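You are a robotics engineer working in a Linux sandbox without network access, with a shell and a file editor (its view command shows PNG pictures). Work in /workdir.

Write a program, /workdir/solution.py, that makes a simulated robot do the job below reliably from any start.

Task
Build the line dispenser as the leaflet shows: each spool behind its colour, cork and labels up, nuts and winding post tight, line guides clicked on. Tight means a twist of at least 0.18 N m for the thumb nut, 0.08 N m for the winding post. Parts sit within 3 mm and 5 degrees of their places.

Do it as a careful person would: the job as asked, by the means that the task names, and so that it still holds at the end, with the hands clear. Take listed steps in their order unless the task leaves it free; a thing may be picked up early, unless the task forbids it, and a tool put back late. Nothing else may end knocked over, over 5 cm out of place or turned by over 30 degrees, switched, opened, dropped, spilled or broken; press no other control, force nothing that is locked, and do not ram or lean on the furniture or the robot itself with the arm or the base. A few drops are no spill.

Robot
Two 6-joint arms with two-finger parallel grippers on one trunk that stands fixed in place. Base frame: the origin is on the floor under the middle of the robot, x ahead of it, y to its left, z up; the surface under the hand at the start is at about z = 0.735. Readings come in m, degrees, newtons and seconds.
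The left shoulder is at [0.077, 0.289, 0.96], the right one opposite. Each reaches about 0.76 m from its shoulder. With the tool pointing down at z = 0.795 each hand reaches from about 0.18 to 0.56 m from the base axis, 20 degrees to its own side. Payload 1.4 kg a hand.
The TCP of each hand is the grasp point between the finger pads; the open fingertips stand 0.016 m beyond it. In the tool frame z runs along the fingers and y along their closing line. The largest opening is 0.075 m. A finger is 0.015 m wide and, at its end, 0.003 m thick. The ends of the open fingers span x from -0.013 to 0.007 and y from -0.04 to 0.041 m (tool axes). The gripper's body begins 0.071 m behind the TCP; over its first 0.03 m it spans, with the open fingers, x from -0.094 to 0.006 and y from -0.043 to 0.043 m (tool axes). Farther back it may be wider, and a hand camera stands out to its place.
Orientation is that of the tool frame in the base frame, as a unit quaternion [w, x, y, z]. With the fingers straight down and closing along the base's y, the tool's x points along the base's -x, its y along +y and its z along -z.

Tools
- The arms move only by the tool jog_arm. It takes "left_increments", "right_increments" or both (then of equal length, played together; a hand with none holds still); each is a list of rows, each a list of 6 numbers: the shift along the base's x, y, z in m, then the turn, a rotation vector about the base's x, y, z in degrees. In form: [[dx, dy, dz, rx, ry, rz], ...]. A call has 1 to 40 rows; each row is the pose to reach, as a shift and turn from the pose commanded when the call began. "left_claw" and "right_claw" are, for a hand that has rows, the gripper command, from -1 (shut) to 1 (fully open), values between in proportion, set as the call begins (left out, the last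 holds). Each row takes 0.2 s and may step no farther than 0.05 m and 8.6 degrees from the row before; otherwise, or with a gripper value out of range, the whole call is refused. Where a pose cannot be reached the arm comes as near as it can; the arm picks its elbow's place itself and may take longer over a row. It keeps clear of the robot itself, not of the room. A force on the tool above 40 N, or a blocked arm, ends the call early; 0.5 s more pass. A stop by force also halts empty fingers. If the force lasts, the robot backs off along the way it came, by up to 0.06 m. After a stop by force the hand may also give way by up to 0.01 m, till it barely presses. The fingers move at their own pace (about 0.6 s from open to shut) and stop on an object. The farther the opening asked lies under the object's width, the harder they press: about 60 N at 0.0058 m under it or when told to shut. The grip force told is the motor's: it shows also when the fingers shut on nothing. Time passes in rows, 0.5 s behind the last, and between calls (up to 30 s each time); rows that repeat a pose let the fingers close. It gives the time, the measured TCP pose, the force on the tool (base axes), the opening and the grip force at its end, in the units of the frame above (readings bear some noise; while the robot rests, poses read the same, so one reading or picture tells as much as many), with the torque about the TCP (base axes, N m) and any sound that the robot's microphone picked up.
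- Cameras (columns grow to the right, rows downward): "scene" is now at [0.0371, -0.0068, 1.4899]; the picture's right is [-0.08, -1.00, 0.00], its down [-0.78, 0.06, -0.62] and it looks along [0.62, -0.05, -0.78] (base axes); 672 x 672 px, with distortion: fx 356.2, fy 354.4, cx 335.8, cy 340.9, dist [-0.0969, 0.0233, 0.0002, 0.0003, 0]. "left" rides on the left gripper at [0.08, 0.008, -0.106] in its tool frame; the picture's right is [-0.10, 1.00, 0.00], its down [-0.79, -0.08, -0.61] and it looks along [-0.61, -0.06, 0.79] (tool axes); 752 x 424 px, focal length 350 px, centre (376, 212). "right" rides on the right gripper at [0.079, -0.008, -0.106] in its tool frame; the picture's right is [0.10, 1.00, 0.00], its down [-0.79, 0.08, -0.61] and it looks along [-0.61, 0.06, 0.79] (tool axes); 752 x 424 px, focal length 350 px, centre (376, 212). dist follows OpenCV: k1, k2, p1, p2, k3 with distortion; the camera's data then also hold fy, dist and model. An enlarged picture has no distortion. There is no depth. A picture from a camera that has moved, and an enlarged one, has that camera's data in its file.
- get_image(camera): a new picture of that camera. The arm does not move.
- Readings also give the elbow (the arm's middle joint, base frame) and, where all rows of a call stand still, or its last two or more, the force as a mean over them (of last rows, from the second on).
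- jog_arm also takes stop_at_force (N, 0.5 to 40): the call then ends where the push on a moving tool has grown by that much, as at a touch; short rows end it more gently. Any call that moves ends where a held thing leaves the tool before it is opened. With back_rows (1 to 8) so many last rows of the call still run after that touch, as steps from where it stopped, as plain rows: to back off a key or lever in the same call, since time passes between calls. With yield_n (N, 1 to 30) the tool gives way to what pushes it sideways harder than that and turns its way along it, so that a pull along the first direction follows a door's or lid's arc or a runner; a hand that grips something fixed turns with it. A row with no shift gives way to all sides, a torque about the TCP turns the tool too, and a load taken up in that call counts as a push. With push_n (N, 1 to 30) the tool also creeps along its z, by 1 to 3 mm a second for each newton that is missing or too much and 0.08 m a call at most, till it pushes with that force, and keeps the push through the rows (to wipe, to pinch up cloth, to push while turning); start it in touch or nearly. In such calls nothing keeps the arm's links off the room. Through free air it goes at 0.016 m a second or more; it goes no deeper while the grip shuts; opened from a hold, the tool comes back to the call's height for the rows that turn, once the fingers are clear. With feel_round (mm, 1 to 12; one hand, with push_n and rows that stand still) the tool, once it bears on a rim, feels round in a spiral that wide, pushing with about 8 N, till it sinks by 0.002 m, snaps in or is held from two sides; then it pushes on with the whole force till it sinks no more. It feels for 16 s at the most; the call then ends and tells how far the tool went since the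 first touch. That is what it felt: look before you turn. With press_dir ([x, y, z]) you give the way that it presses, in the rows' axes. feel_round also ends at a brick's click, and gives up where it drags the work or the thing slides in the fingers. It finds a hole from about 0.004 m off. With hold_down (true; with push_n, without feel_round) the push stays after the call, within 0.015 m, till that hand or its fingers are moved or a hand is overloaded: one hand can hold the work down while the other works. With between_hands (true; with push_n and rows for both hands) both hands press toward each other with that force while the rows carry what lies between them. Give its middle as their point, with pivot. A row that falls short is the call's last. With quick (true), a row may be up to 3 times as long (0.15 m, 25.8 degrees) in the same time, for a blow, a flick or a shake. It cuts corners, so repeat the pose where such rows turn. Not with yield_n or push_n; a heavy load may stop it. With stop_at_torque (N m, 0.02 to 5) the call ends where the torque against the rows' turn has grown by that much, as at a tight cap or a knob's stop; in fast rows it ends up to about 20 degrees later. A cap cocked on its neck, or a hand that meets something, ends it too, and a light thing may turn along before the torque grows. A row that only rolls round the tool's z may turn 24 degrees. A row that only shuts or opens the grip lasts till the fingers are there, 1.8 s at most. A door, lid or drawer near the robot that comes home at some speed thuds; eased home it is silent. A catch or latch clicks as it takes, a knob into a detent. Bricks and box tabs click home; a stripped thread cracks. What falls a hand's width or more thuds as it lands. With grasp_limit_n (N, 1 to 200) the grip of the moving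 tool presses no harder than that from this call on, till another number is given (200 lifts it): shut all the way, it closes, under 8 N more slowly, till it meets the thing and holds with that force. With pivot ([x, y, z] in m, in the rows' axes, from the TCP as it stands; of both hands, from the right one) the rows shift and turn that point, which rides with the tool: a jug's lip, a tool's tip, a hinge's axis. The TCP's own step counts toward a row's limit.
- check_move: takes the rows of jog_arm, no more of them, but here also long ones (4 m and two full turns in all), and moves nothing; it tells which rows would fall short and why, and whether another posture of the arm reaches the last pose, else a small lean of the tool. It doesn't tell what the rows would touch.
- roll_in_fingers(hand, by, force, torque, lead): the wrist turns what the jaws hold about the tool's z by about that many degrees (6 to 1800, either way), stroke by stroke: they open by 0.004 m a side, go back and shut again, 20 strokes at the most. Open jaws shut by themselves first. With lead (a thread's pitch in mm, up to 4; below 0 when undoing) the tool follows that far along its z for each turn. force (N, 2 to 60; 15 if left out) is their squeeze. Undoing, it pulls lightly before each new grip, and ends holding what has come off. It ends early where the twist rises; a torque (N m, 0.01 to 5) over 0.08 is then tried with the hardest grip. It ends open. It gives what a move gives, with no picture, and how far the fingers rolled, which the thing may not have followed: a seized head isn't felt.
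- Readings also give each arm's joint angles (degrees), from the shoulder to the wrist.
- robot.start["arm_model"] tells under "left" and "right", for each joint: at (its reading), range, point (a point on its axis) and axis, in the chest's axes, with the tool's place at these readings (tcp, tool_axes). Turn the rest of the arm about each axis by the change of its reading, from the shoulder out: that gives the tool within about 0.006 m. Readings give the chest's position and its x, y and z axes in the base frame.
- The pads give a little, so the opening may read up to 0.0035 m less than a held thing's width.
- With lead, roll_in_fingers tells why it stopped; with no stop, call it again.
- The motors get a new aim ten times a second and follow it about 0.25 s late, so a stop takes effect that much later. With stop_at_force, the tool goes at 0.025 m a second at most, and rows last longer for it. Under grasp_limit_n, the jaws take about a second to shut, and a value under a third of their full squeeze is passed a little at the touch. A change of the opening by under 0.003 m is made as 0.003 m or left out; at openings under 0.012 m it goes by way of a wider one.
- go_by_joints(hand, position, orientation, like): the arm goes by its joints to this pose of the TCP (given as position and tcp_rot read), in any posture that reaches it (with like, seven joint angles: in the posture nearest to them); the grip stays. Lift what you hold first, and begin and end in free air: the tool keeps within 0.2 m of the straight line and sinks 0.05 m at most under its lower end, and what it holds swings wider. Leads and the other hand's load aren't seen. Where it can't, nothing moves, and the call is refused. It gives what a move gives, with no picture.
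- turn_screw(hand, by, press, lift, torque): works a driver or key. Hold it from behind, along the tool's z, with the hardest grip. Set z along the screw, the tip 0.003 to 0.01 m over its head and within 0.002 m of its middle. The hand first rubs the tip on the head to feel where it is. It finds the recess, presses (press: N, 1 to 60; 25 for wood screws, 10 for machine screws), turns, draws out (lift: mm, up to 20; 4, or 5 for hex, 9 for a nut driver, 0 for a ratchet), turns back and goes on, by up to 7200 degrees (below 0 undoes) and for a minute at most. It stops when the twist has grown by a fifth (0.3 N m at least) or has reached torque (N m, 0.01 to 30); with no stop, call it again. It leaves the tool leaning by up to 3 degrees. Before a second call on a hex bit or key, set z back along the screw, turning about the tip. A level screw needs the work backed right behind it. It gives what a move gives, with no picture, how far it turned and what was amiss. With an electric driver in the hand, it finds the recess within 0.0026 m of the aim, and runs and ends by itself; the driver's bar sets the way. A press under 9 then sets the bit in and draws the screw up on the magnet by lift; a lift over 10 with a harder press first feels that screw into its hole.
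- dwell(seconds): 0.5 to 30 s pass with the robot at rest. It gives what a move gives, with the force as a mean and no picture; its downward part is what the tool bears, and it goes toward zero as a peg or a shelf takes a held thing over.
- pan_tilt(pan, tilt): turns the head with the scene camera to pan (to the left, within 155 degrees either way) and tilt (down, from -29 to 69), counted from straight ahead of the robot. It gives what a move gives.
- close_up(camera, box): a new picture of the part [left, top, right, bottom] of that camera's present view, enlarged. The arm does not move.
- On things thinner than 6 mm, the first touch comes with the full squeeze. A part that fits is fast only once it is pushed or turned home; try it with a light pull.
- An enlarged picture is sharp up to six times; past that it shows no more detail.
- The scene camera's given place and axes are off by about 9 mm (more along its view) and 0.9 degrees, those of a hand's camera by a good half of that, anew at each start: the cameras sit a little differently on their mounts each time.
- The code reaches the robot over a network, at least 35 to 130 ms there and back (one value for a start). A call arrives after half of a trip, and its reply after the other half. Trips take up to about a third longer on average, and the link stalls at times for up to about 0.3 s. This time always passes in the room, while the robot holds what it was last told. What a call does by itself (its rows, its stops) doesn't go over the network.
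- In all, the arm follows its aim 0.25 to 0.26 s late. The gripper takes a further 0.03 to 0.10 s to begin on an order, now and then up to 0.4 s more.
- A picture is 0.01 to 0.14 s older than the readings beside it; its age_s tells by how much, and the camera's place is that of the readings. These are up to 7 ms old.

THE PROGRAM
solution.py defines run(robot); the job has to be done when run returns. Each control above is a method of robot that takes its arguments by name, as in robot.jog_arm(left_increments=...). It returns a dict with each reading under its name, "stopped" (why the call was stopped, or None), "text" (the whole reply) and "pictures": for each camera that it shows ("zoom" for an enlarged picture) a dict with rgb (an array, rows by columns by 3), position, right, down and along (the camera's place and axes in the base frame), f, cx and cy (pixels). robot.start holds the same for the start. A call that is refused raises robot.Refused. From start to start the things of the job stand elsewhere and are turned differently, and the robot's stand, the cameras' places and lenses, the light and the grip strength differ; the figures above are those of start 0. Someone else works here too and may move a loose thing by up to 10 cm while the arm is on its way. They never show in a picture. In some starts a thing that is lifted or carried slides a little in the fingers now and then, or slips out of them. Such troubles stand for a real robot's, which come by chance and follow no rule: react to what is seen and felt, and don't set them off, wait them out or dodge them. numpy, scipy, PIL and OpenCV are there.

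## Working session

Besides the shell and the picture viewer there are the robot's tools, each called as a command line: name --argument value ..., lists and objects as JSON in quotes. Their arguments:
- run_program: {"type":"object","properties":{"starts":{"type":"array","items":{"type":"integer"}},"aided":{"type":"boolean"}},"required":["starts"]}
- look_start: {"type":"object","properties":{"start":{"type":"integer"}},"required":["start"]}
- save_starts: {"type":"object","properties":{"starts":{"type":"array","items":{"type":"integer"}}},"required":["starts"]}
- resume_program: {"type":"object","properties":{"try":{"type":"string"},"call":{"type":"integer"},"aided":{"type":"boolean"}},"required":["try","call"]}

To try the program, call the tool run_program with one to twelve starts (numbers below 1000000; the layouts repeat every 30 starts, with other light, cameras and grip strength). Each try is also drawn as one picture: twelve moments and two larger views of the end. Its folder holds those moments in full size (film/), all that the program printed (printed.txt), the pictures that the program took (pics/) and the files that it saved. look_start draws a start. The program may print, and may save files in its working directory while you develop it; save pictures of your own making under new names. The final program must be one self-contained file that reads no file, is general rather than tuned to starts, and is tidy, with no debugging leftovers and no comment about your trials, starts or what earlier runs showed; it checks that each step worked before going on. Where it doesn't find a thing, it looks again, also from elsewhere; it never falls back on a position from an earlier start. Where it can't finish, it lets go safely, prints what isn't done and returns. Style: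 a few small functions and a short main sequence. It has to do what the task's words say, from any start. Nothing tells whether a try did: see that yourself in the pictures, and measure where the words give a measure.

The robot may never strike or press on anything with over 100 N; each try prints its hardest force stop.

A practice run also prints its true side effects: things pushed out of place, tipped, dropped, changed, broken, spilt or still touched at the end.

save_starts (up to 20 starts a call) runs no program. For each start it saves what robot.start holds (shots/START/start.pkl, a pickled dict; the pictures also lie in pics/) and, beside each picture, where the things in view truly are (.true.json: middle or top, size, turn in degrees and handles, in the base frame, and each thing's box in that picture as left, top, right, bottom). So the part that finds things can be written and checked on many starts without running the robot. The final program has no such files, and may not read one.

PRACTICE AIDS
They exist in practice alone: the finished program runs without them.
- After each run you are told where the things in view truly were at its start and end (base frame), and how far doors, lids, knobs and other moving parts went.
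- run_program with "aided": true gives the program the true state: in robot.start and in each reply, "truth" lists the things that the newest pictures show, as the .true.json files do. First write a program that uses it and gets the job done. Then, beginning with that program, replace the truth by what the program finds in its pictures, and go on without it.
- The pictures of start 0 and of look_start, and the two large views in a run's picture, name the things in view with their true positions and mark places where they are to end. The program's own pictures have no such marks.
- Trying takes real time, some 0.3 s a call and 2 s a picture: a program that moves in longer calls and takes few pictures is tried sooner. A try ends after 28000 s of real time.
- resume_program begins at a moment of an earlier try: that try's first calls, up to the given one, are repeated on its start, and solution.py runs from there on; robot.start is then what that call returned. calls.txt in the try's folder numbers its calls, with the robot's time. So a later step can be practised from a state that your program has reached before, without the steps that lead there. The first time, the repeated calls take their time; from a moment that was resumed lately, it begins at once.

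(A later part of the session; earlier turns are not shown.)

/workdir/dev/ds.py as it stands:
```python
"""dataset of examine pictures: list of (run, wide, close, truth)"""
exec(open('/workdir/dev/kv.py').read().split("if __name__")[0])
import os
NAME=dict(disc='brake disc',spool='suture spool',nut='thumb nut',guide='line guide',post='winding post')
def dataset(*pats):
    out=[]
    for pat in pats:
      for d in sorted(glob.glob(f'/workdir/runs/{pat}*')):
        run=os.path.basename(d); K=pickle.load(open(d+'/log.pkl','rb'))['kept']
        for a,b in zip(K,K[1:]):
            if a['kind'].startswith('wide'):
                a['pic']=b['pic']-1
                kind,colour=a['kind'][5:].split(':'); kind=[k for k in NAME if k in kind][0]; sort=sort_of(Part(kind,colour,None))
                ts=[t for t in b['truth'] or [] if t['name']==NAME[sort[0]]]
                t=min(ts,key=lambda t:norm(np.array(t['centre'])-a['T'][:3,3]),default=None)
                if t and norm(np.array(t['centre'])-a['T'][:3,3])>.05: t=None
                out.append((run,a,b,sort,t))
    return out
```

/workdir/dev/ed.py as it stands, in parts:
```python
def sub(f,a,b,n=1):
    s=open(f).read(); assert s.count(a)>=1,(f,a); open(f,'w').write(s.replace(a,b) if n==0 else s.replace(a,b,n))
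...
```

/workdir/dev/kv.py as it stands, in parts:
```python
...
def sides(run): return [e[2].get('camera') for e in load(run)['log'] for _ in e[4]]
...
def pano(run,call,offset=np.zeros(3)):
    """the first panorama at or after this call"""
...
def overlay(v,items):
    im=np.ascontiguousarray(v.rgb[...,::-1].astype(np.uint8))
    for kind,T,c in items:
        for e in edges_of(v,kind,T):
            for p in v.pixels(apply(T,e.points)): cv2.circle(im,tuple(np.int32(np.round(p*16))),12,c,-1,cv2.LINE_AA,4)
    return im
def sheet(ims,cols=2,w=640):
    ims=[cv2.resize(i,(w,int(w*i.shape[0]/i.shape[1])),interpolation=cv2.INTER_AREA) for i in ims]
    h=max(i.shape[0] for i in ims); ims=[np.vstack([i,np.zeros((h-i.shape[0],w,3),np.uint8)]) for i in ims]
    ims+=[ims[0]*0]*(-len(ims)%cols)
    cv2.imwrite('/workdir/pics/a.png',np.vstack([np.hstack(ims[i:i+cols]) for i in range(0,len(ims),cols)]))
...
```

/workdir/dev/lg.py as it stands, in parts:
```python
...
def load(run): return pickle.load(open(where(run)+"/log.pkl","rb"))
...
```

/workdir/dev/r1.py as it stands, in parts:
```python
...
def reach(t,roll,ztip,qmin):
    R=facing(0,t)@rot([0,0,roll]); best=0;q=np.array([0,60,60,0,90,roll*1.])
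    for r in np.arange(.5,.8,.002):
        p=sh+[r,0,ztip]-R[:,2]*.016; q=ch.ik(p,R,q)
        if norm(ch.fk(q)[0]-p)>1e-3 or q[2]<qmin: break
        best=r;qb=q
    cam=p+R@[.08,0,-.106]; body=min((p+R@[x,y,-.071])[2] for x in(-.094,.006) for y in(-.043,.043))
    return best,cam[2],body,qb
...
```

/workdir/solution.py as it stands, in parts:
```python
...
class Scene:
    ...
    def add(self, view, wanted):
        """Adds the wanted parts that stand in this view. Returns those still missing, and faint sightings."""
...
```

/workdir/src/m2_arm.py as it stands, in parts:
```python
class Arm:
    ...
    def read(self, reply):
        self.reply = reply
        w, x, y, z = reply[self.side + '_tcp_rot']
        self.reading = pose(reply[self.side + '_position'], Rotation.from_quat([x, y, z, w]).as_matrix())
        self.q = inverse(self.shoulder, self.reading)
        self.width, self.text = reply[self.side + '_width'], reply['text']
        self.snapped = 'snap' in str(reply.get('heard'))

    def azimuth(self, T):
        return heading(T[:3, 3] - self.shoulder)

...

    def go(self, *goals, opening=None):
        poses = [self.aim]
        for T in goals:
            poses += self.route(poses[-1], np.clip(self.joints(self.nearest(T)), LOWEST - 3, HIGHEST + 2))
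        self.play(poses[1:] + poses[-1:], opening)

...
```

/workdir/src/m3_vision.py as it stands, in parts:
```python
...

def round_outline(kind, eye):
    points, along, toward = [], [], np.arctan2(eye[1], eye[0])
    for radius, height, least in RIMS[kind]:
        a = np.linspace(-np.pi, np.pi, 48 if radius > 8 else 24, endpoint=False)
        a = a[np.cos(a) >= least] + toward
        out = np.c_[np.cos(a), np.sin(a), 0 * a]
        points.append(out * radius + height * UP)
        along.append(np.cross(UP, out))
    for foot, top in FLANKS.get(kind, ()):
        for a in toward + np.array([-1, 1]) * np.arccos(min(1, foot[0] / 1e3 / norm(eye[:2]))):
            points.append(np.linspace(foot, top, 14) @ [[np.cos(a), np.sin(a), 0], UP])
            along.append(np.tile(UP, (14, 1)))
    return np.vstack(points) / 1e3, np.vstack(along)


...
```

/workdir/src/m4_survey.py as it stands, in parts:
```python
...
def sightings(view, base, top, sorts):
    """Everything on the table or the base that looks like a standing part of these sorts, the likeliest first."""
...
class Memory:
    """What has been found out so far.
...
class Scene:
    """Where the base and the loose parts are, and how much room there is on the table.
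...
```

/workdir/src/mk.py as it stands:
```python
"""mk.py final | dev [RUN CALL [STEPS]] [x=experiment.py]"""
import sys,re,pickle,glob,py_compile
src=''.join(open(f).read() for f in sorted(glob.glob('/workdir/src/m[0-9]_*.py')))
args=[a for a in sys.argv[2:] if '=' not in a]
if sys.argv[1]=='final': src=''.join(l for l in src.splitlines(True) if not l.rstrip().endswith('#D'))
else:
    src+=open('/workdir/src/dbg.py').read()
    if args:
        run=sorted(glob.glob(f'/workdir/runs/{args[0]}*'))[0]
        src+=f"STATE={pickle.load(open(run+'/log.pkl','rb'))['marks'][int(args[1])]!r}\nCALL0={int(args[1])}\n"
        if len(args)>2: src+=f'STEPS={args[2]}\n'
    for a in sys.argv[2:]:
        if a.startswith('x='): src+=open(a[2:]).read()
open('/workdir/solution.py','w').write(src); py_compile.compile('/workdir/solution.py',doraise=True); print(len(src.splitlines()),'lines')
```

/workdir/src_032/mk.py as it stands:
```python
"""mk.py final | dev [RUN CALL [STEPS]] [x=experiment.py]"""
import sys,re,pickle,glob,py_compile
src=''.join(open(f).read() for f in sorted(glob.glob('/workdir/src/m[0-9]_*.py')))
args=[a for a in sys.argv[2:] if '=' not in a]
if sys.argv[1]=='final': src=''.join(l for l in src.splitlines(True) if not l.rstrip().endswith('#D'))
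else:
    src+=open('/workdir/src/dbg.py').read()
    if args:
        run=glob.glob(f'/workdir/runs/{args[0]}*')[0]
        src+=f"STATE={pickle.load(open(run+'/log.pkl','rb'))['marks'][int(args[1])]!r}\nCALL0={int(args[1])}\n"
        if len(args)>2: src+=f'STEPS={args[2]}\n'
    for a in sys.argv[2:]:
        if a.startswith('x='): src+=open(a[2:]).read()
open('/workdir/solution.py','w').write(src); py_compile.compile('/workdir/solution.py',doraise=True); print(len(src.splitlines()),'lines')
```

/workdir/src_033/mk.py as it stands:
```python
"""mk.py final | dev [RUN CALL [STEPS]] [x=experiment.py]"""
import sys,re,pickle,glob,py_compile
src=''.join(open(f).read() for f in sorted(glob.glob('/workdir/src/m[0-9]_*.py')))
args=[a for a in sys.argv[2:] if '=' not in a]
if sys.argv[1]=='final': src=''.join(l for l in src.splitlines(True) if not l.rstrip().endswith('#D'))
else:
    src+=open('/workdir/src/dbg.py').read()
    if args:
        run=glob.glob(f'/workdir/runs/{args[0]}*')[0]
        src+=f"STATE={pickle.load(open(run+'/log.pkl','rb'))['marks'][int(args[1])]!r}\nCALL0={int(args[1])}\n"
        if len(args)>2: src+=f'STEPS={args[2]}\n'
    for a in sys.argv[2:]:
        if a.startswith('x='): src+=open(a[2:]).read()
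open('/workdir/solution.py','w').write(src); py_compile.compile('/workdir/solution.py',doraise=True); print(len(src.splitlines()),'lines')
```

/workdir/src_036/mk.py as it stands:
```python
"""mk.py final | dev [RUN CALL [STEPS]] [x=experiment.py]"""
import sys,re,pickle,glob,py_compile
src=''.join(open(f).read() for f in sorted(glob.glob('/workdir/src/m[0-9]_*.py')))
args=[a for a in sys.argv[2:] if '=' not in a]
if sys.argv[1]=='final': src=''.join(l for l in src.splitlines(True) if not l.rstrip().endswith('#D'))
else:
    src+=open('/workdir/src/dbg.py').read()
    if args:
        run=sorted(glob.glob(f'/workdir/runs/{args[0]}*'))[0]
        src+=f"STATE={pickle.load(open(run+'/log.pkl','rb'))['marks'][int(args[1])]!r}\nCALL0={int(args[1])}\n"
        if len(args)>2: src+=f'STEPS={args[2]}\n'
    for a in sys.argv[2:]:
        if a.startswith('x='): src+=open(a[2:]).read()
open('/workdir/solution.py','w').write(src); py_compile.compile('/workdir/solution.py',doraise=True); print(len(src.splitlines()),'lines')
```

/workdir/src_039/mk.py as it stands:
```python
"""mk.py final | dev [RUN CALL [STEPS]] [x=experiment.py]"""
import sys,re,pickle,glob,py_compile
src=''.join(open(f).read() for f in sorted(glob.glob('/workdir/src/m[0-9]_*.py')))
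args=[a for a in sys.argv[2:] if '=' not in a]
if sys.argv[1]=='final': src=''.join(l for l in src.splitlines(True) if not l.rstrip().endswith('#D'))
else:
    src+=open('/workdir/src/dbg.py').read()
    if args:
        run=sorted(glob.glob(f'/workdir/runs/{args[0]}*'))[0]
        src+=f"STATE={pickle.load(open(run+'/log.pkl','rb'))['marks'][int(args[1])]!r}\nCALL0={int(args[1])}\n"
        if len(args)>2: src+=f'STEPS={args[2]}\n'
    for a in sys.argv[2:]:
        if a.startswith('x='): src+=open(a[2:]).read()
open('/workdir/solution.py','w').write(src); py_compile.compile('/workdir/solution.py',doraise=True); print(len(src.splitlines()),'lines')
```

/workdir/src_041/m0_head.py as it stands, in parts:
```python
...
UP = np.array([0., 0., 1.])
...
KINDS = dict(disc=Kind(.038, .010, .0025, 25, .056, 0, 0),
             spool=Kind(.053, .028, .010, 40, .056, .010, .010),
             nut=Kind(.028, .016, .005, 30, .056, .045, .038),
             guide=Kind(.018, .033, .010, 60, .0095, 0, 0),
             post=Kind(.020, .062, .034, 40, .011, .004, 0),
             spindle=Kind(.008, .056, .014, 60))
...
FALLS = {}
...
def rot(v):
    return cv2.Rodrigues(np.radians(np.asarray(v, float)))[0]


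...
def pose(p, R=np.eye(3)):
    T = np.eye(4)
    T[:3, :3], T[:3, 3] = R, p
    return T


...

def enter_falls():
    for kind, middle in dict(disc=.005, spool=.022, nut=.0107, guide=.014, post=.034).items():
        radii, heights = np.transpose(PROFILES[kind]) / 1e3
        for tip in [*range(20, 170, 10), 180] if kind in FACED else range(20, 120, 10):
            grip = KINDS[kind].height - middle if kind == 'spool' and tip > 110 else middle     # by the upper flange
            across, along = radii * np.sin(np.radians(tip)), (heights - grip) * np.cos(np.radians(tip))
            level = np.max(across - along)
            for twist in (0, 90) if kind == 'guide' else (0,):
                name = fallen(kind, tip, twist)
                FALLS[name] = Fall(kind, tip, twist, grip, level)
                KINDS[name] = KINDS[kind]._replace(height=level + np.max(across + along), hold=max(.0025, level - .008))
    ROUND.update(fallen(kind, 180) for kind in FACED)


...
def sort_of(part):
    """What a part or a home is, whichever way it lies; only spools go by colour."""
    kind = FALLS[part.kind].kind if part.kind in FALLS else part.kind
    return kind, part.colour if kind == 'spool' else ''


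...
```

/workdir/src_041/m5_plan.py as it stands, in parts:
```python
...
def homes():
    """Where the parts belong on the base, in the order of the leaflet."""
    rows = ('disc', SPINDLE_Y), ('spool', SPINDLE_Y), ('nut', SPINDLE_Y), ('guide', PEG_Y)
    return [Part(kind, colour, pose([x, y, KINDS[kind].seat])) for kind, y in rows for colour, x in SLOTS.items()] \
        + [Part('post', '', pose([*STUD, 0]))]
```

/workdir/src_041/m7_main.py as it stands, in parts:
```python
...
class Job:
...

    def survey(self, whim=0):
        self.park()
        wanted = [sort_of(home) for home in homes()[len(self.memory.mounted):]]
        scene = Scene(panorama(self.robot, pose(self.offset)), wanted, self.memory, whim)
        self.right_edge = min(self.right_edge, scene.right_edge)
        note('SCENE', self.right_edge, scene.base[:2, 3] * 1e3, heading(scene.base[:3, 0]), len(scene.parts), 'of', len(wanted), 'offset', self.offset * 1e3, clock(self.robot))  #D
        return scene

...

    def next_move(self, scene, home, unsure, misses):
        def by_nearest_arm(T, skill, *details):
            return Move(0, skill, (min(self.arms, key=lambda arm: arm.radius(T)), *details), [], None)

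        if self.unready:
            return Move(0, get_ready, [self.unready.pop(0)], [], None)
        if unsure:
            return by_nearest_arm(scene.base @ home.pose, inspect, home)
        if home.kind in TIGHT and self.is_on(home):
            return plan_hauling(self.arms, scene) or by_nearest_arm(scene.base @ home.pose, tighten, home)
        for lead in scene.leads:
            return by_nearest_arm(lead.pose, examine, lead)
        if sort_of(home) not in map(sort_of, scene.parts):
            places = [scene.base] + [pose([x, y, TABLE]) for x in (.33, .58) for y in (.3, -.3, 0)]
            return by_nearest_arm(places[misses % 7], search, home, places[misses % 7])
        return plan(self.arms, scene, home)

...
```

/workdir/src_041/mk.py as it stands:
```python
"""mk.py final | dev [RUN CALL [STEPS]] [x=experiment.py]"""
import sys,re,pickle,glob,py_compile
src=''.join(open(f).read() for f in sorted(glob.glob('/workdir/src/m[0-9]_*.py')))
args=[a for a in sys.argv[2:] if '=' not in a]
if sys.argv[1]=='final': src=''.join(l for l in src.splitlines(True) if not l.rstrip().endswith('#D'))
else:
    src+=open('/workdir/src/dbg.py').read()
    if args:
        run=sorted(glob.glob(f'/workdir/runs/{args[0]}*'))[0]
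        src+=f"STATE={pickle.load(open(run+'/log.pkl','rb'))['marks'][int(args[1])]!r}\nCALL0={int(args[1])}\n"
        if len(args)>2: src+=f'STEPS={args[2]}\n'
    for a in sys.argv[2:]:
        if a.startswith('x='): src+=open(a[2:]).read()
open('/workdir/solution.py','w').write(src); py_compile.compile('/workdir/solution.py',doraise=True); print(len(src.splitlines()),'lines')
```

run_program --starts '[362,401,402,403,404,405,406,407,408,409,410,411]' --aided true

```text
start 362: the program ran to its end; ended at 49 s after 36 calls; force stops 0; side effects: none; picture: runs/042_start362/film.png
truly, at the start (base frame, m): dispenser base middle [0.465, 0.144, 0.769], turned -178.0 degrees; brake disc middle [0.554, 0.426, 0.74], turned -81.0 degrees; suture spool middle [0.576, 0.32, 0.749], turned -113.0 degrees; brake disc middle [0.686, 0.123, 0.74], turned 43.0 degrees; suture spool middle [0.656, 0.376, 0.749], turned -85.0 degrees; brake disc middle [0.409, 0.259, 0.74], turned 73.0 degrees; suture spool middle [0.473, 0.36, 0.749], turned -48.0 degrees; thumb nut middle [0.61, -0.069, 0.747], turned -25.0 degrees; line guide middle [0.529, -0.032, 0.755], turned -107.0 degrees; thumb nut middle [0.581, -0.133, 0.747], turned -25.0 degrees; line guide middle [0.507, -0.079, 0.755], turned -127.0 degrees; thumb nut middle [0.552, -0.197, 0.747], turned -25.0 degrees; line guide middle [0.485, -0.127, 0.755], turned -110.0 degrees; winding post middle [0.469, -0.175, 0.77], turned -25.0 degrees
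truly, at the end (base frame, m): dispenser base middle [0.465, 0.144, 0.769], turned -178.0 degrees; brake disc middle [0.554, 0.426, 0.74], turned -81.0 degrees; suture spool middle [0.576, 0.32, 0.749], turned -113.0 degrees; brake disc middle [0.686, 0.123, 0.74], turned 43.0 degrees; suture spool middle [0.656, 0.376, 0.749], turned -85.0 degrees; brake disc middle [0.409, 0.259, 0.74], turned 73.0 degrees; suture spool middle [0.473, 0.36, 0.749], turned -48.0 degrees; thumb nut middle [0.61, -0.069, 0.747], turned -25.0 degrees; line guide middle [0.529, -0.032, 0.755], turned -107.0 degrees; thumb nut middle [0.581, -0.133, 0.747], turned -25.0 degrees; line guide middle [0.507, -0.079, 0.755], turned -127.0 degrees; thumb nut middle [0.552, -0.197, 0.747], turned -25.0 degrees; line guide middle [0.485, -0.127, 0.755], turned -110.0 degrees; winding post middle [0.469, -0.175, 0.77], turned -25.0 degrees; tissue box middle [0.257, -0.835, 0.886], turned 176.0 degrees
[ 5.08 -0.24 -0.24] [array([-0.19, -0.18], dtype=float32), array([-0.15, -0.19], dtype=float32)] ['13/0 e32', '13/0 e18', '13/0 e15'] [True, True]

start 401: the program ran to its end; ended at 52 s after 36 calls; force stops 0; side effects: none; picture: runs/042_start401/film.png
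truly, at the start (base frame, m): dispenser base middle [0.587, 0.024, 0.769], turned -110.0 degrees; brake disc middle [0.373, -0.081, 0.74], turned -170.0 degrees; suture spool middle [0.593, 0.235, 0.749], turned -124.0 degrees; brake disc middle [0.438, 0.064, 0.74], turned 86.0 degrees; suture spool middle [0.659, 0.323, 0.749], turned -113.0 degrees; brake disc middle [0.763, 0.232, 0.74], turned -110.0 degrees; suture spool middle [0.484, 0.287, 0.749], turned -24.0 degrees; thumb nut middle [0.555, -0.297, 0.747], turned 4.0 degrees; line guide middle [0.466, -0.304, 0.755], turned -78.0 degrees; thumb nut middle [0.56, -0.367, 0.747], turned 4.0 degrees; line guide middle [0.469, -0.356, 0.755], turned -98.0 degrees; thumb nut middle [0.565, -0.437, 0.747], turned 4.0 degrees; line guide middle [0.473, -0.408, 0.755], turned -81.0 degrees; winding post middle [0.482, -0.458, 0.77], turned 4.0 degrees; fittings tray middle [0.511, -0.376, 0.74], turned -86.0 degrees
truly, at the end (base frame, m): dispenser base middle [0.587, 0.024, 0.769], turned -110.0 degrees; brake disc middle [0.373, -0.081, 0.74], turned -170.0 degrees; suture spool middle [0.593, 0.235, 0.749], turned -124.0 degrees; brake disc middle [0.438, 0.064, 0.74], turned 86.0 degrees; suture spool middle [0.659, 0.323, 0.749], turned -113.0 degrees; brake disc middle [0.763, 0.232, 0.74], turned -110.0 degrees; suture spool middle [0.484, 0.287, 0.749], turned -24.0 degrees; thumb nut middle [0.555, -0.297, 0.747], turned 4.0 degrees; line guide middle [0.466, -0.304, 0.755], turned -78.0 degrees; thumb nut middle [0.56, -0.367, 0.747], turned 4.0 degrees; line guide middle [0.469, -0.356, 0.755], turned -98.0 degrees; thumb nut middle [0.565, -0.437, 0.747], turned 4.0 degrees; line guide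 middle [0.473, -0.408, 0.755], turned -81.0 degrees; winding post middle [0.482, -0.458, 0.77], turned 4.0 degrees; fittings tray middle [0.511, -0.376, 0.74], turned -86.0 degrees
[ 5.18 -0.17 -0.17] [array([-0.11, -0.13], dtype=float32), array([-0.16, -0.18], dtype=float32)] ['10/0 e156', '13/0 e8', '13/0 e10'] [True, True]

start 402: the program ran to its end; ended at 46 s after 36 calls; force stops 0; side effects: none; picture: runs/042_start402/film.png
truly, at the start (base frame, m): dispenser base middle [0.373, 0.159, 0.769], turned -160.0 degrees; brake disc middle [0.636, 0.351, 0.74], turned 10.0 degrees; suture spool middle [0.475, 0.421, 0.749], turned -128.0 degrees; brake disc middle [0.586, 0.262, 0.74], turned 119.0 degrees; suture spool middle [0.636, 0.488, 0.749], turned -114.0 degrees; brake disc middle [0.711, 0.539, 0.74], turned -72.0 degrees; suture spool middle [0.435, 0.563, 0.749], turned -44.0 degrees; thumb nut middle [0.589, -0.096, 0.747], turned -21.0 degrees; line guide middle [0.505, -0.063, 0.755], turned -103.0 degrees; thumb nut middle [0.564, -0.161, 0.747], turned -21.0 degrees; line guide middle [0.486, -0.112, 0.755], turned -123.0 degrees; thumb nut middle [0.538, -0.226, 0.747], turned -21.0 degrees; line guide middle [0.468, -0.16, 0.755], turned -106.0 degrees; winding post middle [0.454, -0.21, 0.77], turned -21.0 degrees; fittings tray middle [0.515, -0.148, 0.74], turned -111.0 degrees
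truly, at the end (base frame, m): dispenser base middle [0.373, 0.159, 0.769], turned -160.0 degrees; brake disc middle [0.636, 0.351, 0.74], turned 10.0 degrees; suture spool middle [0.475, 0.421, 0.749], turned -128.0 degrees; brake disc middle [0.586, 0.262, 0.74], turned 119.0 degrees; suture spool middle [0.636, 0.488, 0.749], turned -114.0 degrees; brake disc middle [0.711, 0.539, 0.74], turned -72.0 degrees; suture spool middle [0.435, 0.563, 0.749], turned -44.0 degrees; thumb nut middle [0.589, -0.096, 0.747], turned -21.0 degrees; line guide middle [0.505, -0.063, 0.755], turned -103.0 degrees; thumb nut middle [0.564, -0.161, 0.747], turned -21.0 degrees; line guide middle [0.486, -0.112, 0.755], turned -123.0 degrees; thumb nut middle [0.538, -0.226, 0.747], turned -21.0 degrees; line guide middle [0.468, -0.16, 0.755], turned -106.0 degrees; winding post middle [0.454, -0.21, 0.77], turned -21.0 degrees; fittings tray middle [0.515, -0.148, 0.74], turned -111.0 degrees
[ 4.93 -0.11 -0.13] [array([-0.11, -0.12], dtype=float32), array([-0.13, -0.16], dtype=float32)] ['13/0 e38', '13/0 e26', '13/0 e20'] [True, True]

start 403: the program ran to its end; ended at 55 s after 36 calls; force stops 0; side effects: none; picture: runs/042_start403/film.png
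truly, at the start (base frame, m): dispenser base middle [0.394, -0.179, 0.769], turned -174.0 degrees; brake disc middle [0.629, -0.106, 0.74], turned -113.0 degrees; suture spool middle [0.546, 0.152, 0.749], turned -110.0 degrees; brake disc middle [0.625, 0.192, 0.74], turned -111.0 degrees; suture spool middle [0.658, 0.032, 0.749], turned -99.0 degrees; brake disc middle [0.611, -0.264, 0.74], turned -104.0 degrees; suture spool middle [0.417, 0.019, 0.749], turned -32.0 degrees; thumb nut middle [0.57, -0.495, 0.747], turned -34.0 degrees; line guide middle [0.495, -0.445, 0.755], turned -116.0 degrees; thumb nut middle [0.531, -0.554, 0.747], turned -34.0 degrees; line guide middle [0.466, -0.489, 0.755], turned -136.0 degrees; thumb nut middle [0.492, -0.612, 0.747], turned -34.0 degrees; line guide middle [0.437, -0.532, 0.755], turned -119.0 degrees; winding post middle [0.413, -0.577, 0.77], turned -34.0 degrees; fittings tray middle [0.486, -0.53, 0.74], turned -124.0 degrees
truly, at the end (base frame, m): dispenser base middle [0.394, -0.179, 0.769], turned -174.0 degrees; brake disc middle [0.629, -0.106, 0.74], turned -113.0 degrees; suture spool middle [0.546, 0.152, 0.749], turned -110.0 degrees; brake disc middle [0.625, 0.192, 0.74], turned -111.0 degrees; suture spool middle [0.658, 0.032, 0.749], turned -99.0 degrees; brake disc middle [0.611, -0.264, 0.74], turned -104.0 degrees; suture spool middle [0.417, 0.019, 0.749], turned -32.0 degrees; thumb nut middle [0.57, -0.495, 0.747], turned -34.0 degrees; line guide middle [0.495, -0.445, 0.755], turned -116.0 degrees; thumb nut middle [0.531, -0.554, 0.747], turned -34.0 degrees; line guide middle [0.466, -0.489, 0.755], turned -136.0 degrees; thumb nut middle [0.492, -0.612, 0.747], turned -34.0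 degrees; line guide middle [0.437, -0.532, 0.755], turned -119.0 degrees; winding post middle [0.413, -0.577, 0.77], turned -34.0 degrees; fittings tray middle [0.486, -0.53, 0.74], turned -124.0 degrees
[ 5.21 -0.12 -0.13] [array([-0.11, -0.14], dtype=float32), array([-0.12, -0.13], dtype=float32)] ['9/3 e270', '13/0 e15', '13/0 e10'] [True, True]

start 404: the program ran to its end; ended at 47 s after 36 calls; force stops 0; side effects: none; picture: runs/042_start404/film.png
truly, at the start (base frame, m): dispenser base middle [0.43, 0.138, 0.769], turned 9.0 degrees; brake disc middle [0.563, 0.319, 0.74], turned 69.0 degrees; suture spool middle [0.473, 0.38, 0.749], turned -177.0 degrees; brake disc middle [0.646, 0.195, 0.74], turned 82.0 degrees; suture spool middle [0.668, 0.539, 0.749], turned -82.0 degrees; brake disc middle [0.416, 0.284, 0.74], turned 96.0 degrees; suture spool middle [0.529, 0.519, 0.749], turned -38.0 degrees; thumb nut middle [0.591, -0.064, 0.747], turned -12.0 degrees; line guide middle [0.503, -0.045, 0.755], turned -94.0 degrees; thumb nut middle [0.577, -0.132, 0.747], turned -12.0 degrees; line guide middle [0.492, -0.096, 0.755], turned -114.0 degrees; thumb nut middle [0.562, -0.201, 0.747], turned -12.0 degrees; line guide middle [0.481, -0.147, 0.755], turned -97.0 degrees; winding post middle [0.476, -0.198, 0.77], turned -12.0 degrees; fittings tray middle [0.527, -0.127, 0.74], turned -102.0 degrees
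truly, at the end (base frame, m): dispenser base middle [0.43, 0.138, 0.769], turned 9.0 degrees; brake disc middle [0.563, 0.319, 0.74], turned 69.0 degrees; suture spool middle [0.473, 0.38, 0.749], turned -177.0 degrees; brake disc middle [0.646, 0.195, 0.74], turned 82.0 degrees; suture spool middle [0.668, 0.539, 0.749], turned -82.0 degrees; brake disc middle [0.416, 0.284, 0.74], turned 96.0 degrees; suture spool middle [0.529, 0.519, 0.749], turned -38.0 degrees; thumb nut middle [0.591, -0.064, 0.747], turned -12.0 degrees; line guide middle [0.503, -0.045, 0.755], turned -94.0 degrees; thumb nut middle [0.577, -0.132, 0.747], turned -12.0 degrees; line guide middle [0.492, -0.096, 0.755], turned -114.0 degrees; thumb nut middle [0.562, -0.201, 0.747], turned -12.0 degrees; line guide middle [0.481, -0.147, 0.755], turned -97.0 degrees; winding post middle [0.476, -0.198, 0.77], turned -12.0 degrees; tissue box middle [0.207, -0.785, 0.886], turned 176.0 degrees; fittings tray middle [0.527, -0.127, 0.74], turned -102.0 degrees
[ 5.09 -0.17 -0.2 ] [array([-0.16, -0.16], dtype=float32), array([-0.17, -0.2 ], dtype=float32)] ['13/0 e34', '13/0 e25', '13/0 e20'] [True, True]

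start 405: the program ran to its end; ended at 48 s after 36 calls; force stops 0; side effects: none; picture: runs/042_start405/film.png
truly, at the start (base frame, m): dispenser base middle [0.476, 0.09, 0.769], turned -94.0 degrees; brake disc middle [0.341, 0.124, 0.74], turned -45.0 degrees; suture spool middle [0.55, 0.37, 0.749], turned -67.0 degrees; brake disc middle [0.665, 0.239, 0.74], turned -94.0 degrees; suture spool middle [0.761, 0.328, 0.749], turned -48.0 degrees; brake disc middle [0.591, -0.013, 0.74], turned -85.0 degrees; suture spool middle [0.457, 0.352, 0.749], turned -74.0 degrees; thumb nut middle [0.528, -0.144, 0.747], turned 14.0 degrees; line guide middle [0.441, -0.166, 0.755], turned -68.0 degrees; thumb nut middle [0.546, -0.212, 0.747], turned 14.0 degrees; line guide middle [0.454, -0.217, 0.755], turned -88.0 degrees; thumb nut middle [0.563, -0.28, 0.747], turned 14.0 degrees; line guide middle [0.467, -0.267, 0.755], turned -71.0 degrees; winding post middle [0.484, -0.315, 0.77], turned 14.0 degrees; fittings tray middle [0.498, -0.229, 0.74], turned -76.0 degrees
truly, at the end (base frame, m): dispenser base middle [0.476, 0.09, 0.769], turned -94.0 degrees; brake disc middle [0.341, 0.124, 0.74], turned -45.0 degrees; suture spool middle [0.55, 0.37, 0.749], turned -67.0 degrees; brake disc middle [0.665, 0.239, 0.74], turned -94.0 degrees; suture spool middle [0.761, 0.328, 0.749], turned -48.0 degrees; brake disc middle [0.591, -0.013, 0.74], turned -85.0 degrees; suture spool middle [0.457, 0.352, 0.749], turned -74.0 degrees; thumb nut middle [0.528, -0.144, 0.747], turned 14.0 degrees; line guide middle [0.441, -0.166, 0.755], turned -68.0 degrees; thumb nut middle [0.546, -0.212, 0.747], turned 14.0 degrees; line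 guide middle [0.454, -0.217, 0.755], turned -88.0 degrees; thumb nut middle [0.563, -0.28, 0.747], turned 14.0 degrees; line guide middle [0.467, -0.267, 0.755], turned -71.0 degrees; winding post middle [0.484, -0.315, 0.77], turned 14.0 degrees; fittings tray middle [0.498, -0.229, 0.74], turned -76.0 degrees; tissue box middle [0.207, -0.885, 0.886], turned 176.0 degrees
[ 4.92 -0.12 -0.15] [array([-0.11, -0.13], dtype=float32), array([-0.1 , -0.11], dtype=float32)] ['13/0 e14', '13/0 e90', '13/0 e89'] [True, True]

start 406: the program ran to its end; ended at 50 s after 36 calls; force stops 0; side effects: none; picture: runs/042_start406/film.png
truly, at the start (base frame, m): dispenser base middle [0.615, 0.057, 0.769], turned -66.0 degrees; brake disc middle [0.675, 0.477, 0.74], turned 145.0 degrees; suture spool middle [0.588, 0.312, 0.749], turned -136.0 degrees; brake disc middle [0.455, 0.302, 0.74], turned -121.0 degrees; suture spool middle [0.624, 0.407, 0.749], turned -90.0 degrees; brake disc middle [0.443, 0.05, 0.74], turned 145.0 degrees; suture spool middle [0.529, 0.419, 0.749], turned -64.0 degrees; thumb nut middle [0.581, -0.224, 0.747], turned 3.0 degrees; line guide middle [0.491, -0.228, 0.755], turned -79.0 degrees; thumb nut middle [0.584, -0.293, 0.747], turned 3.0 degrees; line guide middle [0.494, -0.28, 0.755], turned -99.0 degrees; thumb nut middle [0.588, -0.363, 0.747], turned 3.0 degrees; line guide middle [0.496, -0.332, 0.755], turned -82.0 degrees; winding post middle [0.504, -0.383, 0.77], turned 3.0 degrees; fittings tray middle [0.535, -0.301, 0.74], turned -87.0 degrees
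truly, at the end (base frame, m): dispenser base middle [0.615, 0.057, 0.769], turned -66.0 degrees; brake disc middle [0.675, 0.477, 0.74], turned 145.0 degrees; suture spool middle [0.588, 0.312, 0.749], turned -136.0 degrees; brake disc middle [0.455, 0.302, 0.74], turned -121.0 degrees; suture spool middle [0.624, 0.407, 0.749], turned -90.0 degrees; brake disc middle [0.443, 0.05, 0.74], turned 145.0 degrees; suture spool middle [0.529, 0.419, 0.749], turned -64.0 degrees; thumb nut middle [0.581, -0.224, 0.747], turned 3.0 degrees; line guide middle [0.491, -0.228, 0.755], turned -79.0 degrees; thumb nut middle [0.584, -0.293, 0.747], turned 3.0 degrees; line guide middle [0.494, -0.28, 0.755], turned -99.0 degrees; thumb nut middle [0.588, -0.363, 0.747], turned 3.0 degrees; line guide middle [0.496, -0.332, 0.755], turned -82.0 degrees; winding post middle [0.504, -0.383, 0.77], turned 3.0 degrees
[ 5.43 -0.13 -0.15] [array([-0.11, -0.13], dtype=float32), array([-0.1 , -0.15], dtype=float32)] ['12/0 e30', '13/0 e20', '13/0 e16'] [True, True]

start 407: the program ran to its end; ended at 50 s after 36 calls; force stops 0; side effects: none; picture: runs/042_start407/film.png
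truly, at the start (base frame, m): dispenser base middle [0.528, 0.098, 0.769], turned -87.0 degrees; brake disc middle [0.388, 0.106, 0.74], turned -140.0 degrees; suture spool middle [0.545, 0.327, 0.749], turned -79.0 degrees; brake disc middle [0.548, 0.456, 0.74], turned 178.0 degrees; suture spool middle [0.635, 0.393, 0.749], turned -87.0 degrees; brake disc middle [0.609, 0.461, 0.74], turned 7.0 degrees; suture spool middle [0.362, 0.233, 0.749], turned -45.0 degrees; line guide middle [0.412, -0.201, 0.755], turned -106.0 degrees; thumb nut middle [0.466, -0.301, 0.747], turned -24.0 degrees; line guide middle [0.391, -0.248, 0.755], turned -126.0 degrees; thumb nut middle [0.438, -0.365, 0.747], turned -24.0 degrees; line guide middle [0.37, -0.296, 0.755], turned -109.0 degrees; winding post middle [0.354, -0.345, 0.77], turned -24.0 degrees; fittings tray middle [0.418, -0.286, 0.74], turned -114.0 degrees
truly, at the end (base frame, m): dispenser base middle [0.528, 0.098, 0.769], turned -87.0 degrees; brake disc middle [0.388, 0.106, 0.74], turned -140.0 degrees; suture spool middle [0.545, 0.327, 0.749], turned -79.0 degrees; brake disc middle [0.548, 0.456, 0.74], turned 178.0 degrees; suture spool middle [0.635, 0.393, 0.749], turned -87.0 degrees; brake disc middle [0.609, 0.461, 0.74], turned 7.0 degrees; suture spool middle [0.362, 0.233, 0.749], turned -45.0 degrees; thumb nut middle [0.495, -0.237, 0.747], turned -24.0 degrees; line guide middle [0.412, -0.201, 0.755], turned -106.0 degrees; thumb nut middle [0.466, -0.301, 0.747], turned -24.0 degrees; line guide middle [0.391, -0.248, 0.755], turned -126.0 degrees; thumb nut middle [0.438, -0.365, 0.747], turned -24.0 degrees; line guide middle [0.37, -0.296, 0.755], turned -109.0 degrees; winding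 post middle [0.354, -0.345, 0.77], turned -24.0 degrees; fittings tray middle [0.418, -0.286, 0.74], turned -114.0 degrees
[ 5.26 -0.15 -0.2 ] [array([-0.14, -0.16], dtype=float32), array([-0.15, -0.17], dtype=float32)] ['12/1 e12', '13/0 e9', '13/0 e12'] [True, True]

start 408: the program ran to its end; ended at 51 s after 36 calls; force stops 0; side effects: none; picture: runs/042_start408/film.png
truly, at the start (base frame, m): dispenser base middle [0.489, -0.177, 0.769], turned 173.0 degrees; brake disc middle [0.383, -0.016, 0.74], turned 81.0 degrees; suture spool middle [0.572, 0.052, 0.749], turned -89.0 degrees; brake disc middle [0.488, 0.291, 0.74], turned 144.0 degrees; suture spool middle [0.68, 0.183, 0.749], turned -120.0 degrees; brake disc middle [0.718, -0.016, 0.74], turned 105.0 degrees; suture spool middle [0.563, 0.148, 0.749], turned -88.0 degrees; thumb nut middle [0.542, -0.392, 0.747], turned -2.0 degrees; line guide middle [0.452, -0.389, 0.755], turned -84.0 degrees; thumb nut middle [0.54, -0.461, 0.747], turned -2.0 degrees; line guide middle [0.451, -0.441, 0.755], turned -104.0 degrees; thumb nut middle [0.538, -0.531, 0.747], turned -2.0 degrees; line guide middle [0.449, -0.493, 0.755], turned -87.0 degrees; winding post middle [0.453, -0.544, 0.77], turned -2.0 degrees; fittings tray middle [0.49, -0.465, 0.74], turned -92.0 degrees
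truly, at the end (base frame, m): dispenser base middle [0.489, -0.177, 0.769], turned 173.0 degrees; brake disc middle [0.383, -0.016, 0.74], turned 81.0 degrees; suture spool middle [0.572, 0.052, 0.749], turned -89.0 degrees; brake disc middle [0.488, 0.291, 0.74], turned 144.0 degrees; suture spool middle [0.68, 0.183, 0.749], turned -120.0 degrees; brake disc middle [0.718, -0.016, 0.74], turned 105.0 degrees; suture spool middle [0.563, 0.148, 0.749], turned -88.0 degrees; thumb nut middle [0.542, -0.392, 0.747], turned -2.0 degrees; line guide middle [0.452, -0.389, 0.755], turned -84.0 degrees; thumb nut middle [0.54, -0.461, 0.747], turned -2.0 degrees; line guide middle [0.451, -0.441, 0.755], turned -104.0 degrees; thumb nut middle [0.538, -0.531, 0.747], turned -2.0 degrees; line guide middle [0.449, -0.493, 0.755], turned -87.0 degrees; winding post middle [0.453, -0.544, 0.77], turned -2.0 degrees; fittings tray middle [0.49, -0.465, 0.74], turned -92.0 degrees
[ 5.17 -0.07 -0.13] [array([-0.15, -0.17], dtype=float32), array([-0.1 , -0.15], dtype=float32)] ['7/3 e160', '13/0 e11', '13/0 e9'] [True, True]

start 409: the program ran to its end; ended at 52 s after 36 calls; force stops 0; side effects: none; picture: runs/042_start409/film.png
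truly, at the start (base frame, m): dispenser base middle [0.545, -0.016, 0.769], turned -154.0 degrees; brake disc middle [0.276, 0.172, 0.74], turned -113.0 degrees; suture spool middle [0.464, 0.222, 0.749], turned -128.0 degrees; brake disc middle [0.642, 0.191, 0.74], turned 156.0 degrees; suture spool middle [0.635, 0.314, 0.749], turned -102.0 degrees; brake disc middle [0.464, 0.428, 0.74], turned 27.0 degrees; suture spool middle [0.469, 0.313, 0.749], turned -36.0 degrees; thumb nut middle [0.52, -0.216, 0.747], turned 12.0 degrees; line guide middle [0.432, -0.235, 0.755], turned -70.0 degrees; thumb nut middle [0.535, -0.285, 0.747], turned 12.0 degrees; line guide middle [0.443, -0.286, 0.755], turned -90.0 degrees; thumb nut middle [0.549, -0.353, 0.747], turned 12.0 degrees; line guide middle [0.454, -0.337, 0.755], turned -73.0 degrees; winding post middle [0.469, -0.386, 0.77], turned 12.0 degrees; fittings tray middle [0.487, -0.3, 0.74], turned -78.0 degrees
truly, at the end (base frame, m): dispenser base middle [0.545, -0.016, 0.769], turned -154.0 degrees; brake disc middle [0.276, 0.172, 0.74], turned -113.0 degrees; suture spool middle [0.464, 0.222, 0.749], turned -128.0 degrees; brake disc middle [0.642, 0.191, 0.74], turned 156.0 degrees; suture spool middle [0.635, 0.314, 0.749], turned -102.0 degrees; brake disc middle [0.464, 0.428, 0.74], turned 27.0 degrees; suture spool middle [0.469, 0.313, 0.749], turned -36.0 degrees; thumb nut middle [0.52, -0.216, 0.747], turned 12.0 degrees; line guide middle [0.432, -0.235, 0.755], turned -70.0 degrees; thumb nut middle [0.535, -0.285, 0.747], turned 12.0 degrees; line guide middle [0.443, -0.286, 0.755], turned -90.0 degrees; thumb nut middle [0.549, -0.353, 0.747], turned 12.0 degrees; line guide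 middle [0.454, -0.337, 0.755], turned -73.0 degrees; winding post middle [0.469, -0.386, 0.77], turned 12.0 degrees; fittings tray middle [0.487, -0.3, 0.74], turned -78.0 degrees
[ 5.15 -0.18 -0.18] [array([-0.18, -0.15], dtype=float32), array([-0.13, -0.16], dtype=float32)] ['12/1 e15', '13/0 e9', '13/0 e11'] [True, True]

start 410: the program ran to its end; ended at 55 s after 36 calls; force stops 0; side effects: none; picture: runs/042_start410/film.png
truly, at the start (base frame, m): dispenser base middle [0.653, 0.091, 0.769], turned -82.0 degrees; brake disc middle [0.795, 0.249, 0.74], turned 159.0 degrees; suture spool middle [0.596, 0.355, 0.749], turned -103.0 degrees; brake disc middle [0.464, 0.013, 0.74], turned 59.0 degrees; brake disc middle [0.383, 0.196, 0.74], turned -100.0 degrees; suture spool middle [0.502, 0.3, 0.749], turned -50.0 degrees; thumb nut middle [0.625, -0.218, 0.747], turned -35.0 degrees; line guide middle [0.551, -0.166, 0.755], turned -117.0 degrees; thumb nut middle [0.585, -0.275, 0.747], turned -35.0 degrees; line guide middle [0.521, -0.209, 0.755], turned -137.0 degrees; thumb nut middle [0.545, -0.333, 0.747], turned -35.0 degrees; line guide middle [0.492, -0.252, 0.755], turned -120.0 degrees; winding post middle [0.466, -0.296, 0.77], turned -35.0 degrees; fittings tray middle [0.541, -0.251, 0.74], turned -125.0 degrees
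truly, at the end (base frame, m): dispenser base middle [0.653, 0.091, 0.769], turned -82.0 degrees; brake disc middle [0.795, 0.249, 0.74], turned 159.0 degrees; suture spool middle [0.596, 0.355, 0.749], turned -103.0 degrees; brake disc middle [0.464, 0.013, 0.74], turned 59.0 degrees; suture spool middle [0.692, 0.329, 0.749], turned -92.0 degrees; brake disc middle [0.383, 0.196, 0.74], turned -100.0 degrees; suture spool middle [0.502, 0.3, 0.749], turned -50.0 degrees; thumb nut middle [0.625, -0.218, 0.747], turned -35.0 degrees; line guide middle [0.551, -0.166, 0.755], turned -117.0 degrees; thumb nut middle [0.585, -0.275, 0.747], turned -35.0 degrees; line guide middle [0.521, -0.209, 0.755], turned -137.0 degrees; thumb nut middle [0.545, -0.333, 0.747], turned -35.0 degrees; line guide middle [0.492, -0.252, 0.755], turned -120.0 degrees; winding post middle [0.466, -0.296, 0.77], turned -35.0 degrees
[ 5.11 -0.13 -0.15] [array([-0.16, -0.16], dtype=float32), array([-0.13, -0.14], dtype=float32)] ['13/0 e98', '13/0 e18', '13/0 e13'] [True, True]

start 411: the program ran to its end; ended at 53 s after 36 calls; force stops 0; side effects: none; picture: runs/042_start411/film.png
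truly, at the start (base frame, m): dispenser base middle [0.529, 0.017, 0.769], turned 68.0 degrees; brake disc middle [0.612, 0.367, 0.74], turned 30.0 degrees; suture spool middle [0.59, 0.221, 0.749], turned -105.0 degrees; brake disc middle [0.522, 0.264, 0.74], turned 97.0 degrees; suture spool middle [0.693, 0.269, 0.749], turned -105.0 degrees; brake disc middle [0.685, -0.056, 0.74], turned 20.0 degrees; suture spool middle [0.446, 0.235, 0.749], turned -69.0 degrees; thumb nut middle [0.579, -0.283, 0.747], turned -9.0 degrees; line guide middle [0.49, -0.269, 0.755], turned -91.0 degrees; thumb nut middle [0.568, -0.353, 0.747], turned -9.0 degrees; line guide middle [0.482, -0.321, 0.755], turned -111.0 degrees; thumb nut middle [0.557, -0.422, 0.747], turned -9.0 degrees; line guide middle [0.474, -0.372, 0.755], turned -94.0 degrees; winding post middle [0.471, -0.423, 0.77], turned -9.0 degrees; fittings tray middle [0.518, -0.35, 0.74], turned -99.0 degrees
truly, at the end (base frame, m): dispenser base middle [0.529, 0.017, 0.769], turned 68.0 degrees; brake disc middle [0.612, 0.367, 0.74], turned 30.0 degrees; suture spool middle [0.59, 0.221, 0.749], turned -105.0 degrees; brake disc middle [0.522, 0.264, 0.74], turned 97.0 degrees; suture spool middle [0.693, 0.269, 0.749], turned -105.0 degrees; brake disc middle [0.685, -0.056, 0.74], turned 20.0 degrees; suture spool middle [0.446, 0.235, 0.749], turned -69.0 degrees; thumb nut middle [0.579, -0.283, 0.747], turned -9.0 degrees; line guide middle [0.49, -0.269, 0.755], turned -91.0 degrees; thumb nut middle [0.568, -0.353, 0.747], turned -9.0 degrees; line guide middle [0.482, -0.321, 0.755], turned -111.0 degrees; thumb nut middle [0.557, -0.422, 0.747], turned -9.0 degrees; line guide middle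 [0.474, -0.372, 0.755], turned -94.0 degrees; winding post middle [0.471, -0.423, 0.77], turned -9.0 degrees; fittings tray middle [0.518, -0.35, 0.74], turned -99.0 degrees
[ 5.17 -0.13 -0.17] [array([-0.11, -0.15], dtype=float32), array([-0.12, -0.14], dtype=float32)] ['10/3 e7', '13/0 e9', '13/0 e7'] [True, True]
```

```bash
cd /workdir/dev; cat > t.py <<'E'
exec(open('/workdir/dev/ds.py').read())
run='042_start405'; L=load(run)
v,tr=pano(run,34)
sc=Scene(v,[sort_of(h) for h in homes()],Memory(),0)
for p in sc.parts:
    e=min(norm((np.array(t['centre'])-p.pose[:3,3])[:2]) for t in tr if t['name']==NAME[p.kind])
    if e>.03: print(p.kind,p.colour,p.pose[:3,3],e)
print([(round(s,2),p.kind,p.colour,p.pose[:2,3]) for s,p in sightings(v,sc.base,sc.top,[('post',''),('guide','')])[:12]])
sheet([overlay(v,[(p.kind,p.pose,(0,0,255)) for p in sc.parts])],1,1244)
E
python t.py | cut -c1-900
```

```text
spool brown [0.46 0.35 0.73] 0.09556673061269758
[(np.float64(0.57), 'guide', '', array([ 0.44, -0.21])), (np.float64(0.57), 'guide', '', array([ 0.44, -0.21])), (np.float64(0.56), 'post', '', array([ 0.47, -0.31])), (np.float64(0.5), 'guide', '', array([ 0.43, -0.16])), (np.float64(0.49), 'guide', '', array([ 0.46, -0.27])), (np.float64(0.41), 'guide', '', array([ 0.43, -0.16])), (np.float64(0.19), 'post', '', array([ 0.73, -0.2 ])), (np.float64(0.19), 'post', '', array([ 0.72, -0.2 ])), (np.float64(0.18), 'post', '', array([0.73, 0.2 ])), (np.float64(0.18), 'post', '', array([ 0.41, -0.14])), (np.float64(0.17), 'post', '', array([ 0.54, -0.01])), (np.float64(0.17), 'post', '', array([ 0.48, -0.31]))]
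```

View /workdir/pics/a.png

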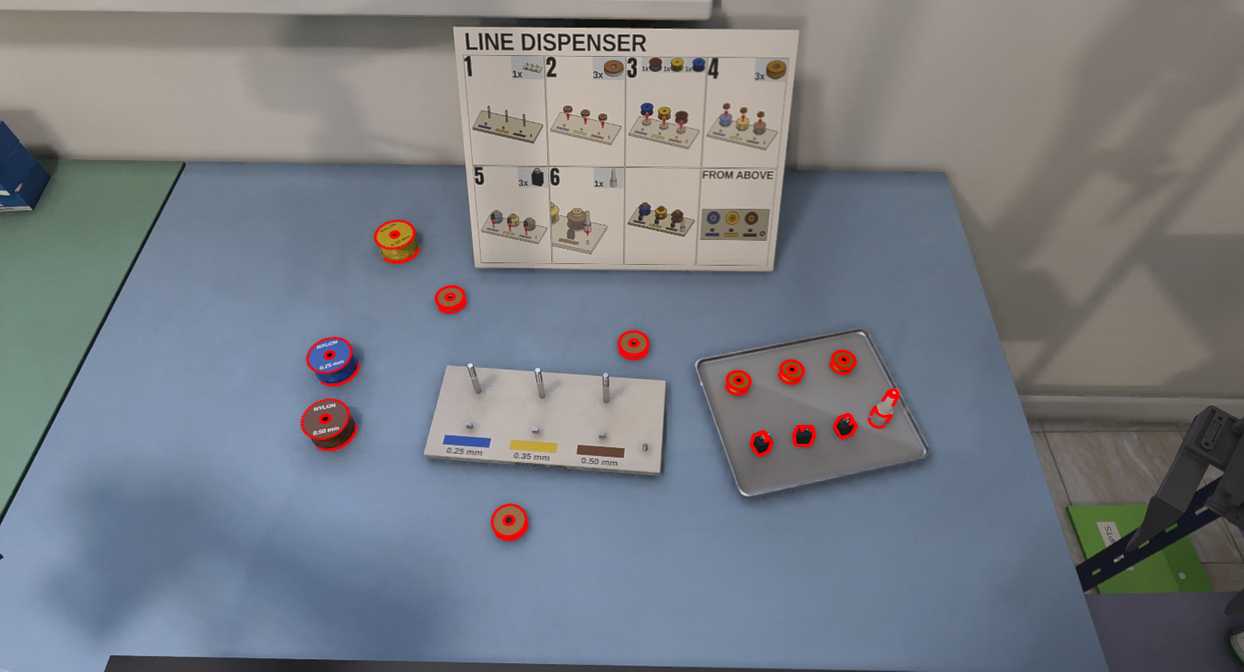

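```bash
cd /workdir/src; python mk.py final; awk 'length>120{print FILENAME": "FNR": "length}' ../solution.py; python -m pyflakes ../solution.py 2>&1 | head; python - <<'E'
import ast,re
s=open('/workdir/solution.py').read(); t=ast.parse(s)
names=set()
for n in ast.walk(t):
    if isinstance(n,(ast.FunctionDef,ast.ClassDef)): names.add(n.name)
    if isinstance(n,ast.Name) and isinstance(n.ctx,ast.Store): names.add(n.id)
    if isinstance(n,ast.alias): names.add((n.asname or n.name))
    if isinstance(n,ast.arg): names.add(n.arg)
    if isinstance(n,ast.Attribute) and isinstance(n.ctx,ast.Store): names.add(n.attr)
print([n for n in names if len(re.findall(r'\b'+re.escape(n)+r'\b',s))<2])
for f in ast.walk(t):
    if isinstance(f,ast.FunctionDef):
        st={n.id for n in ast.walk(f) if isinstance(n,ast.Name) and isinstance(n.ctx,ast.Store)}|{a.arg for a in f.args.args}
        ld={n.id for n in ast.walk(f) if isinstance(n,ast.Name) and isinstance(n.ctx,ast.Load)}
        if st-ld-{'_','self'}: print(f.name,st-ld-{'_','self'})
print(sorted(((f.end_lineno-f.lineno+1,f.name) for f in ast.walk(t) if isinstance(f,ast.FunctionDef)),reverse=True)[:12])
print([f.name for f in ast.walk(t) if isinstance(f,ast.FunctionDef) and not ast.get_docstring(f) and f.end_lineno-f.lineno>3])
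E
grep -n "note\|truth\|keep(\|mark(" ../solution.py | head; awk 'length>120' ../solution.py
```

```text
1755 lines
../solution.py: 447: 121
../solution.py: 673: 122
../solution.py: 1334: 121
python3.13: No module named pyflakes
[]
rake {'scene'}
[(31, 'tighten'), (29, 'push_on'), (28, 'find_camera_error'), (26, 'plan_raking'), (25, 'pulls'), (24, 'best_hold'), (23, 'how_it_lies'), (23, 'fit'), (22, 'trace'), (22, 'patches'), (21, 'plan'), (21, 'mount')]
['enter_falls', 'round_outline', 'run', '__init__', 'read', 'go', '__init__', '__init__', 'goes_home', '__init__', 'survey', 'next_move']
                    grey=(warm > .12) & (warm < .3) & (light > -.9), blue=warm < -.3, yellow=(yellow > .62) & (red > .1),
        radius, heights = dict(spool=(.45, (.3, .6, 1)), guide=(.3, (.3, .6)), post=(.1, (.2, .6))).get(kind, (.36, (1,)))
    place = pose(rot(UP * arm.azimuth(place))[:, 0] * (np.clip(arm.radius(place), .22, .42) - arm.radius(place))) @ place
```

```bash
cd /workdir/src; cat > ../dev/e.py <<'E'
exec(open('/workdir/dev/ed.py').read())
sub('m3_vision.py','''                    grey=(warm > .12) & (warm < .3) & (light > -.9), blue=warm < -.3, yellow=(yellow > .62) & (red > .1),
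                    brown=(red > .29) & (yellow < .62), black=light < -.8)''','''                    grey=(warm > .12) & (warm < .3) & (light > -.9), black=light < -.8, blue=warm < -.3,
                    yellow=(yellow > .62) & (red > .1), brown=(red > .29) & (yellow < .62))''')
sub('m3_vision.py','''        radius, heights = dict(spool=(.45, (.3, .6, 1)), guide=(.3, (.3, .6)), post=(.1, (.2, .6))).get(kind, (.36, (1,)))
''','''        sides = dict(spool=(.45, (.3, .6, 1)), guide=(.3, (.3, .6)), post=(.1, (.2, .6)))
        radius, heights = sides.get(kind, (.36, (1,)))
''')
sub('m6_skills.py','''    place = pose(rot(UP * arm.azimuth(place))[:, 0] * (np.clip(arm.radius(place), .22, .42) - arm.radius(place))) @ place
''','''    outward = np.clip(arm.radius(place), .22, .42) - arm.radius(place)
    place = pose(rot(UP * arm.azimuth(place))[:, 0] * outward) @ place
''')
sub('m0_head.py','''def enter_falls():
''','''def enter_falls():
    """Enters every way in which a part may lie into FALLS and KINDS."""
''')
sub('m3_vision.py','''def round_outline(kind, eye):
''','''def round_outline(kind, eye):
    """The rims and flanks of a standing round part that show from the eye, and the way they run."""
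''')
sub('m2_arm.py','''    def go(self, *goals, opening=None):
''','''    def go(self, *goals, opening=None):
        """Takes the hand through these poses, or as near to them as it can reach."""
''')
sub('m7_main.py','''    def survey(self, whim=0):
''','''    def survey(self, whim):
        """The scene as the head camera shows it with the arms out of the way."""
''')
sub('m7_main.py','''    def next_move(self, scene, home, unsure, misses):
''','''    def next_move(self, scene, home, unsure, misses):
        """What to do next for this home. unsure: the last mounting went wrong, so the part may be on or not."""
''')
E
python ../dev/e.py; python mk.py dev
```

```text
1856 lines
```

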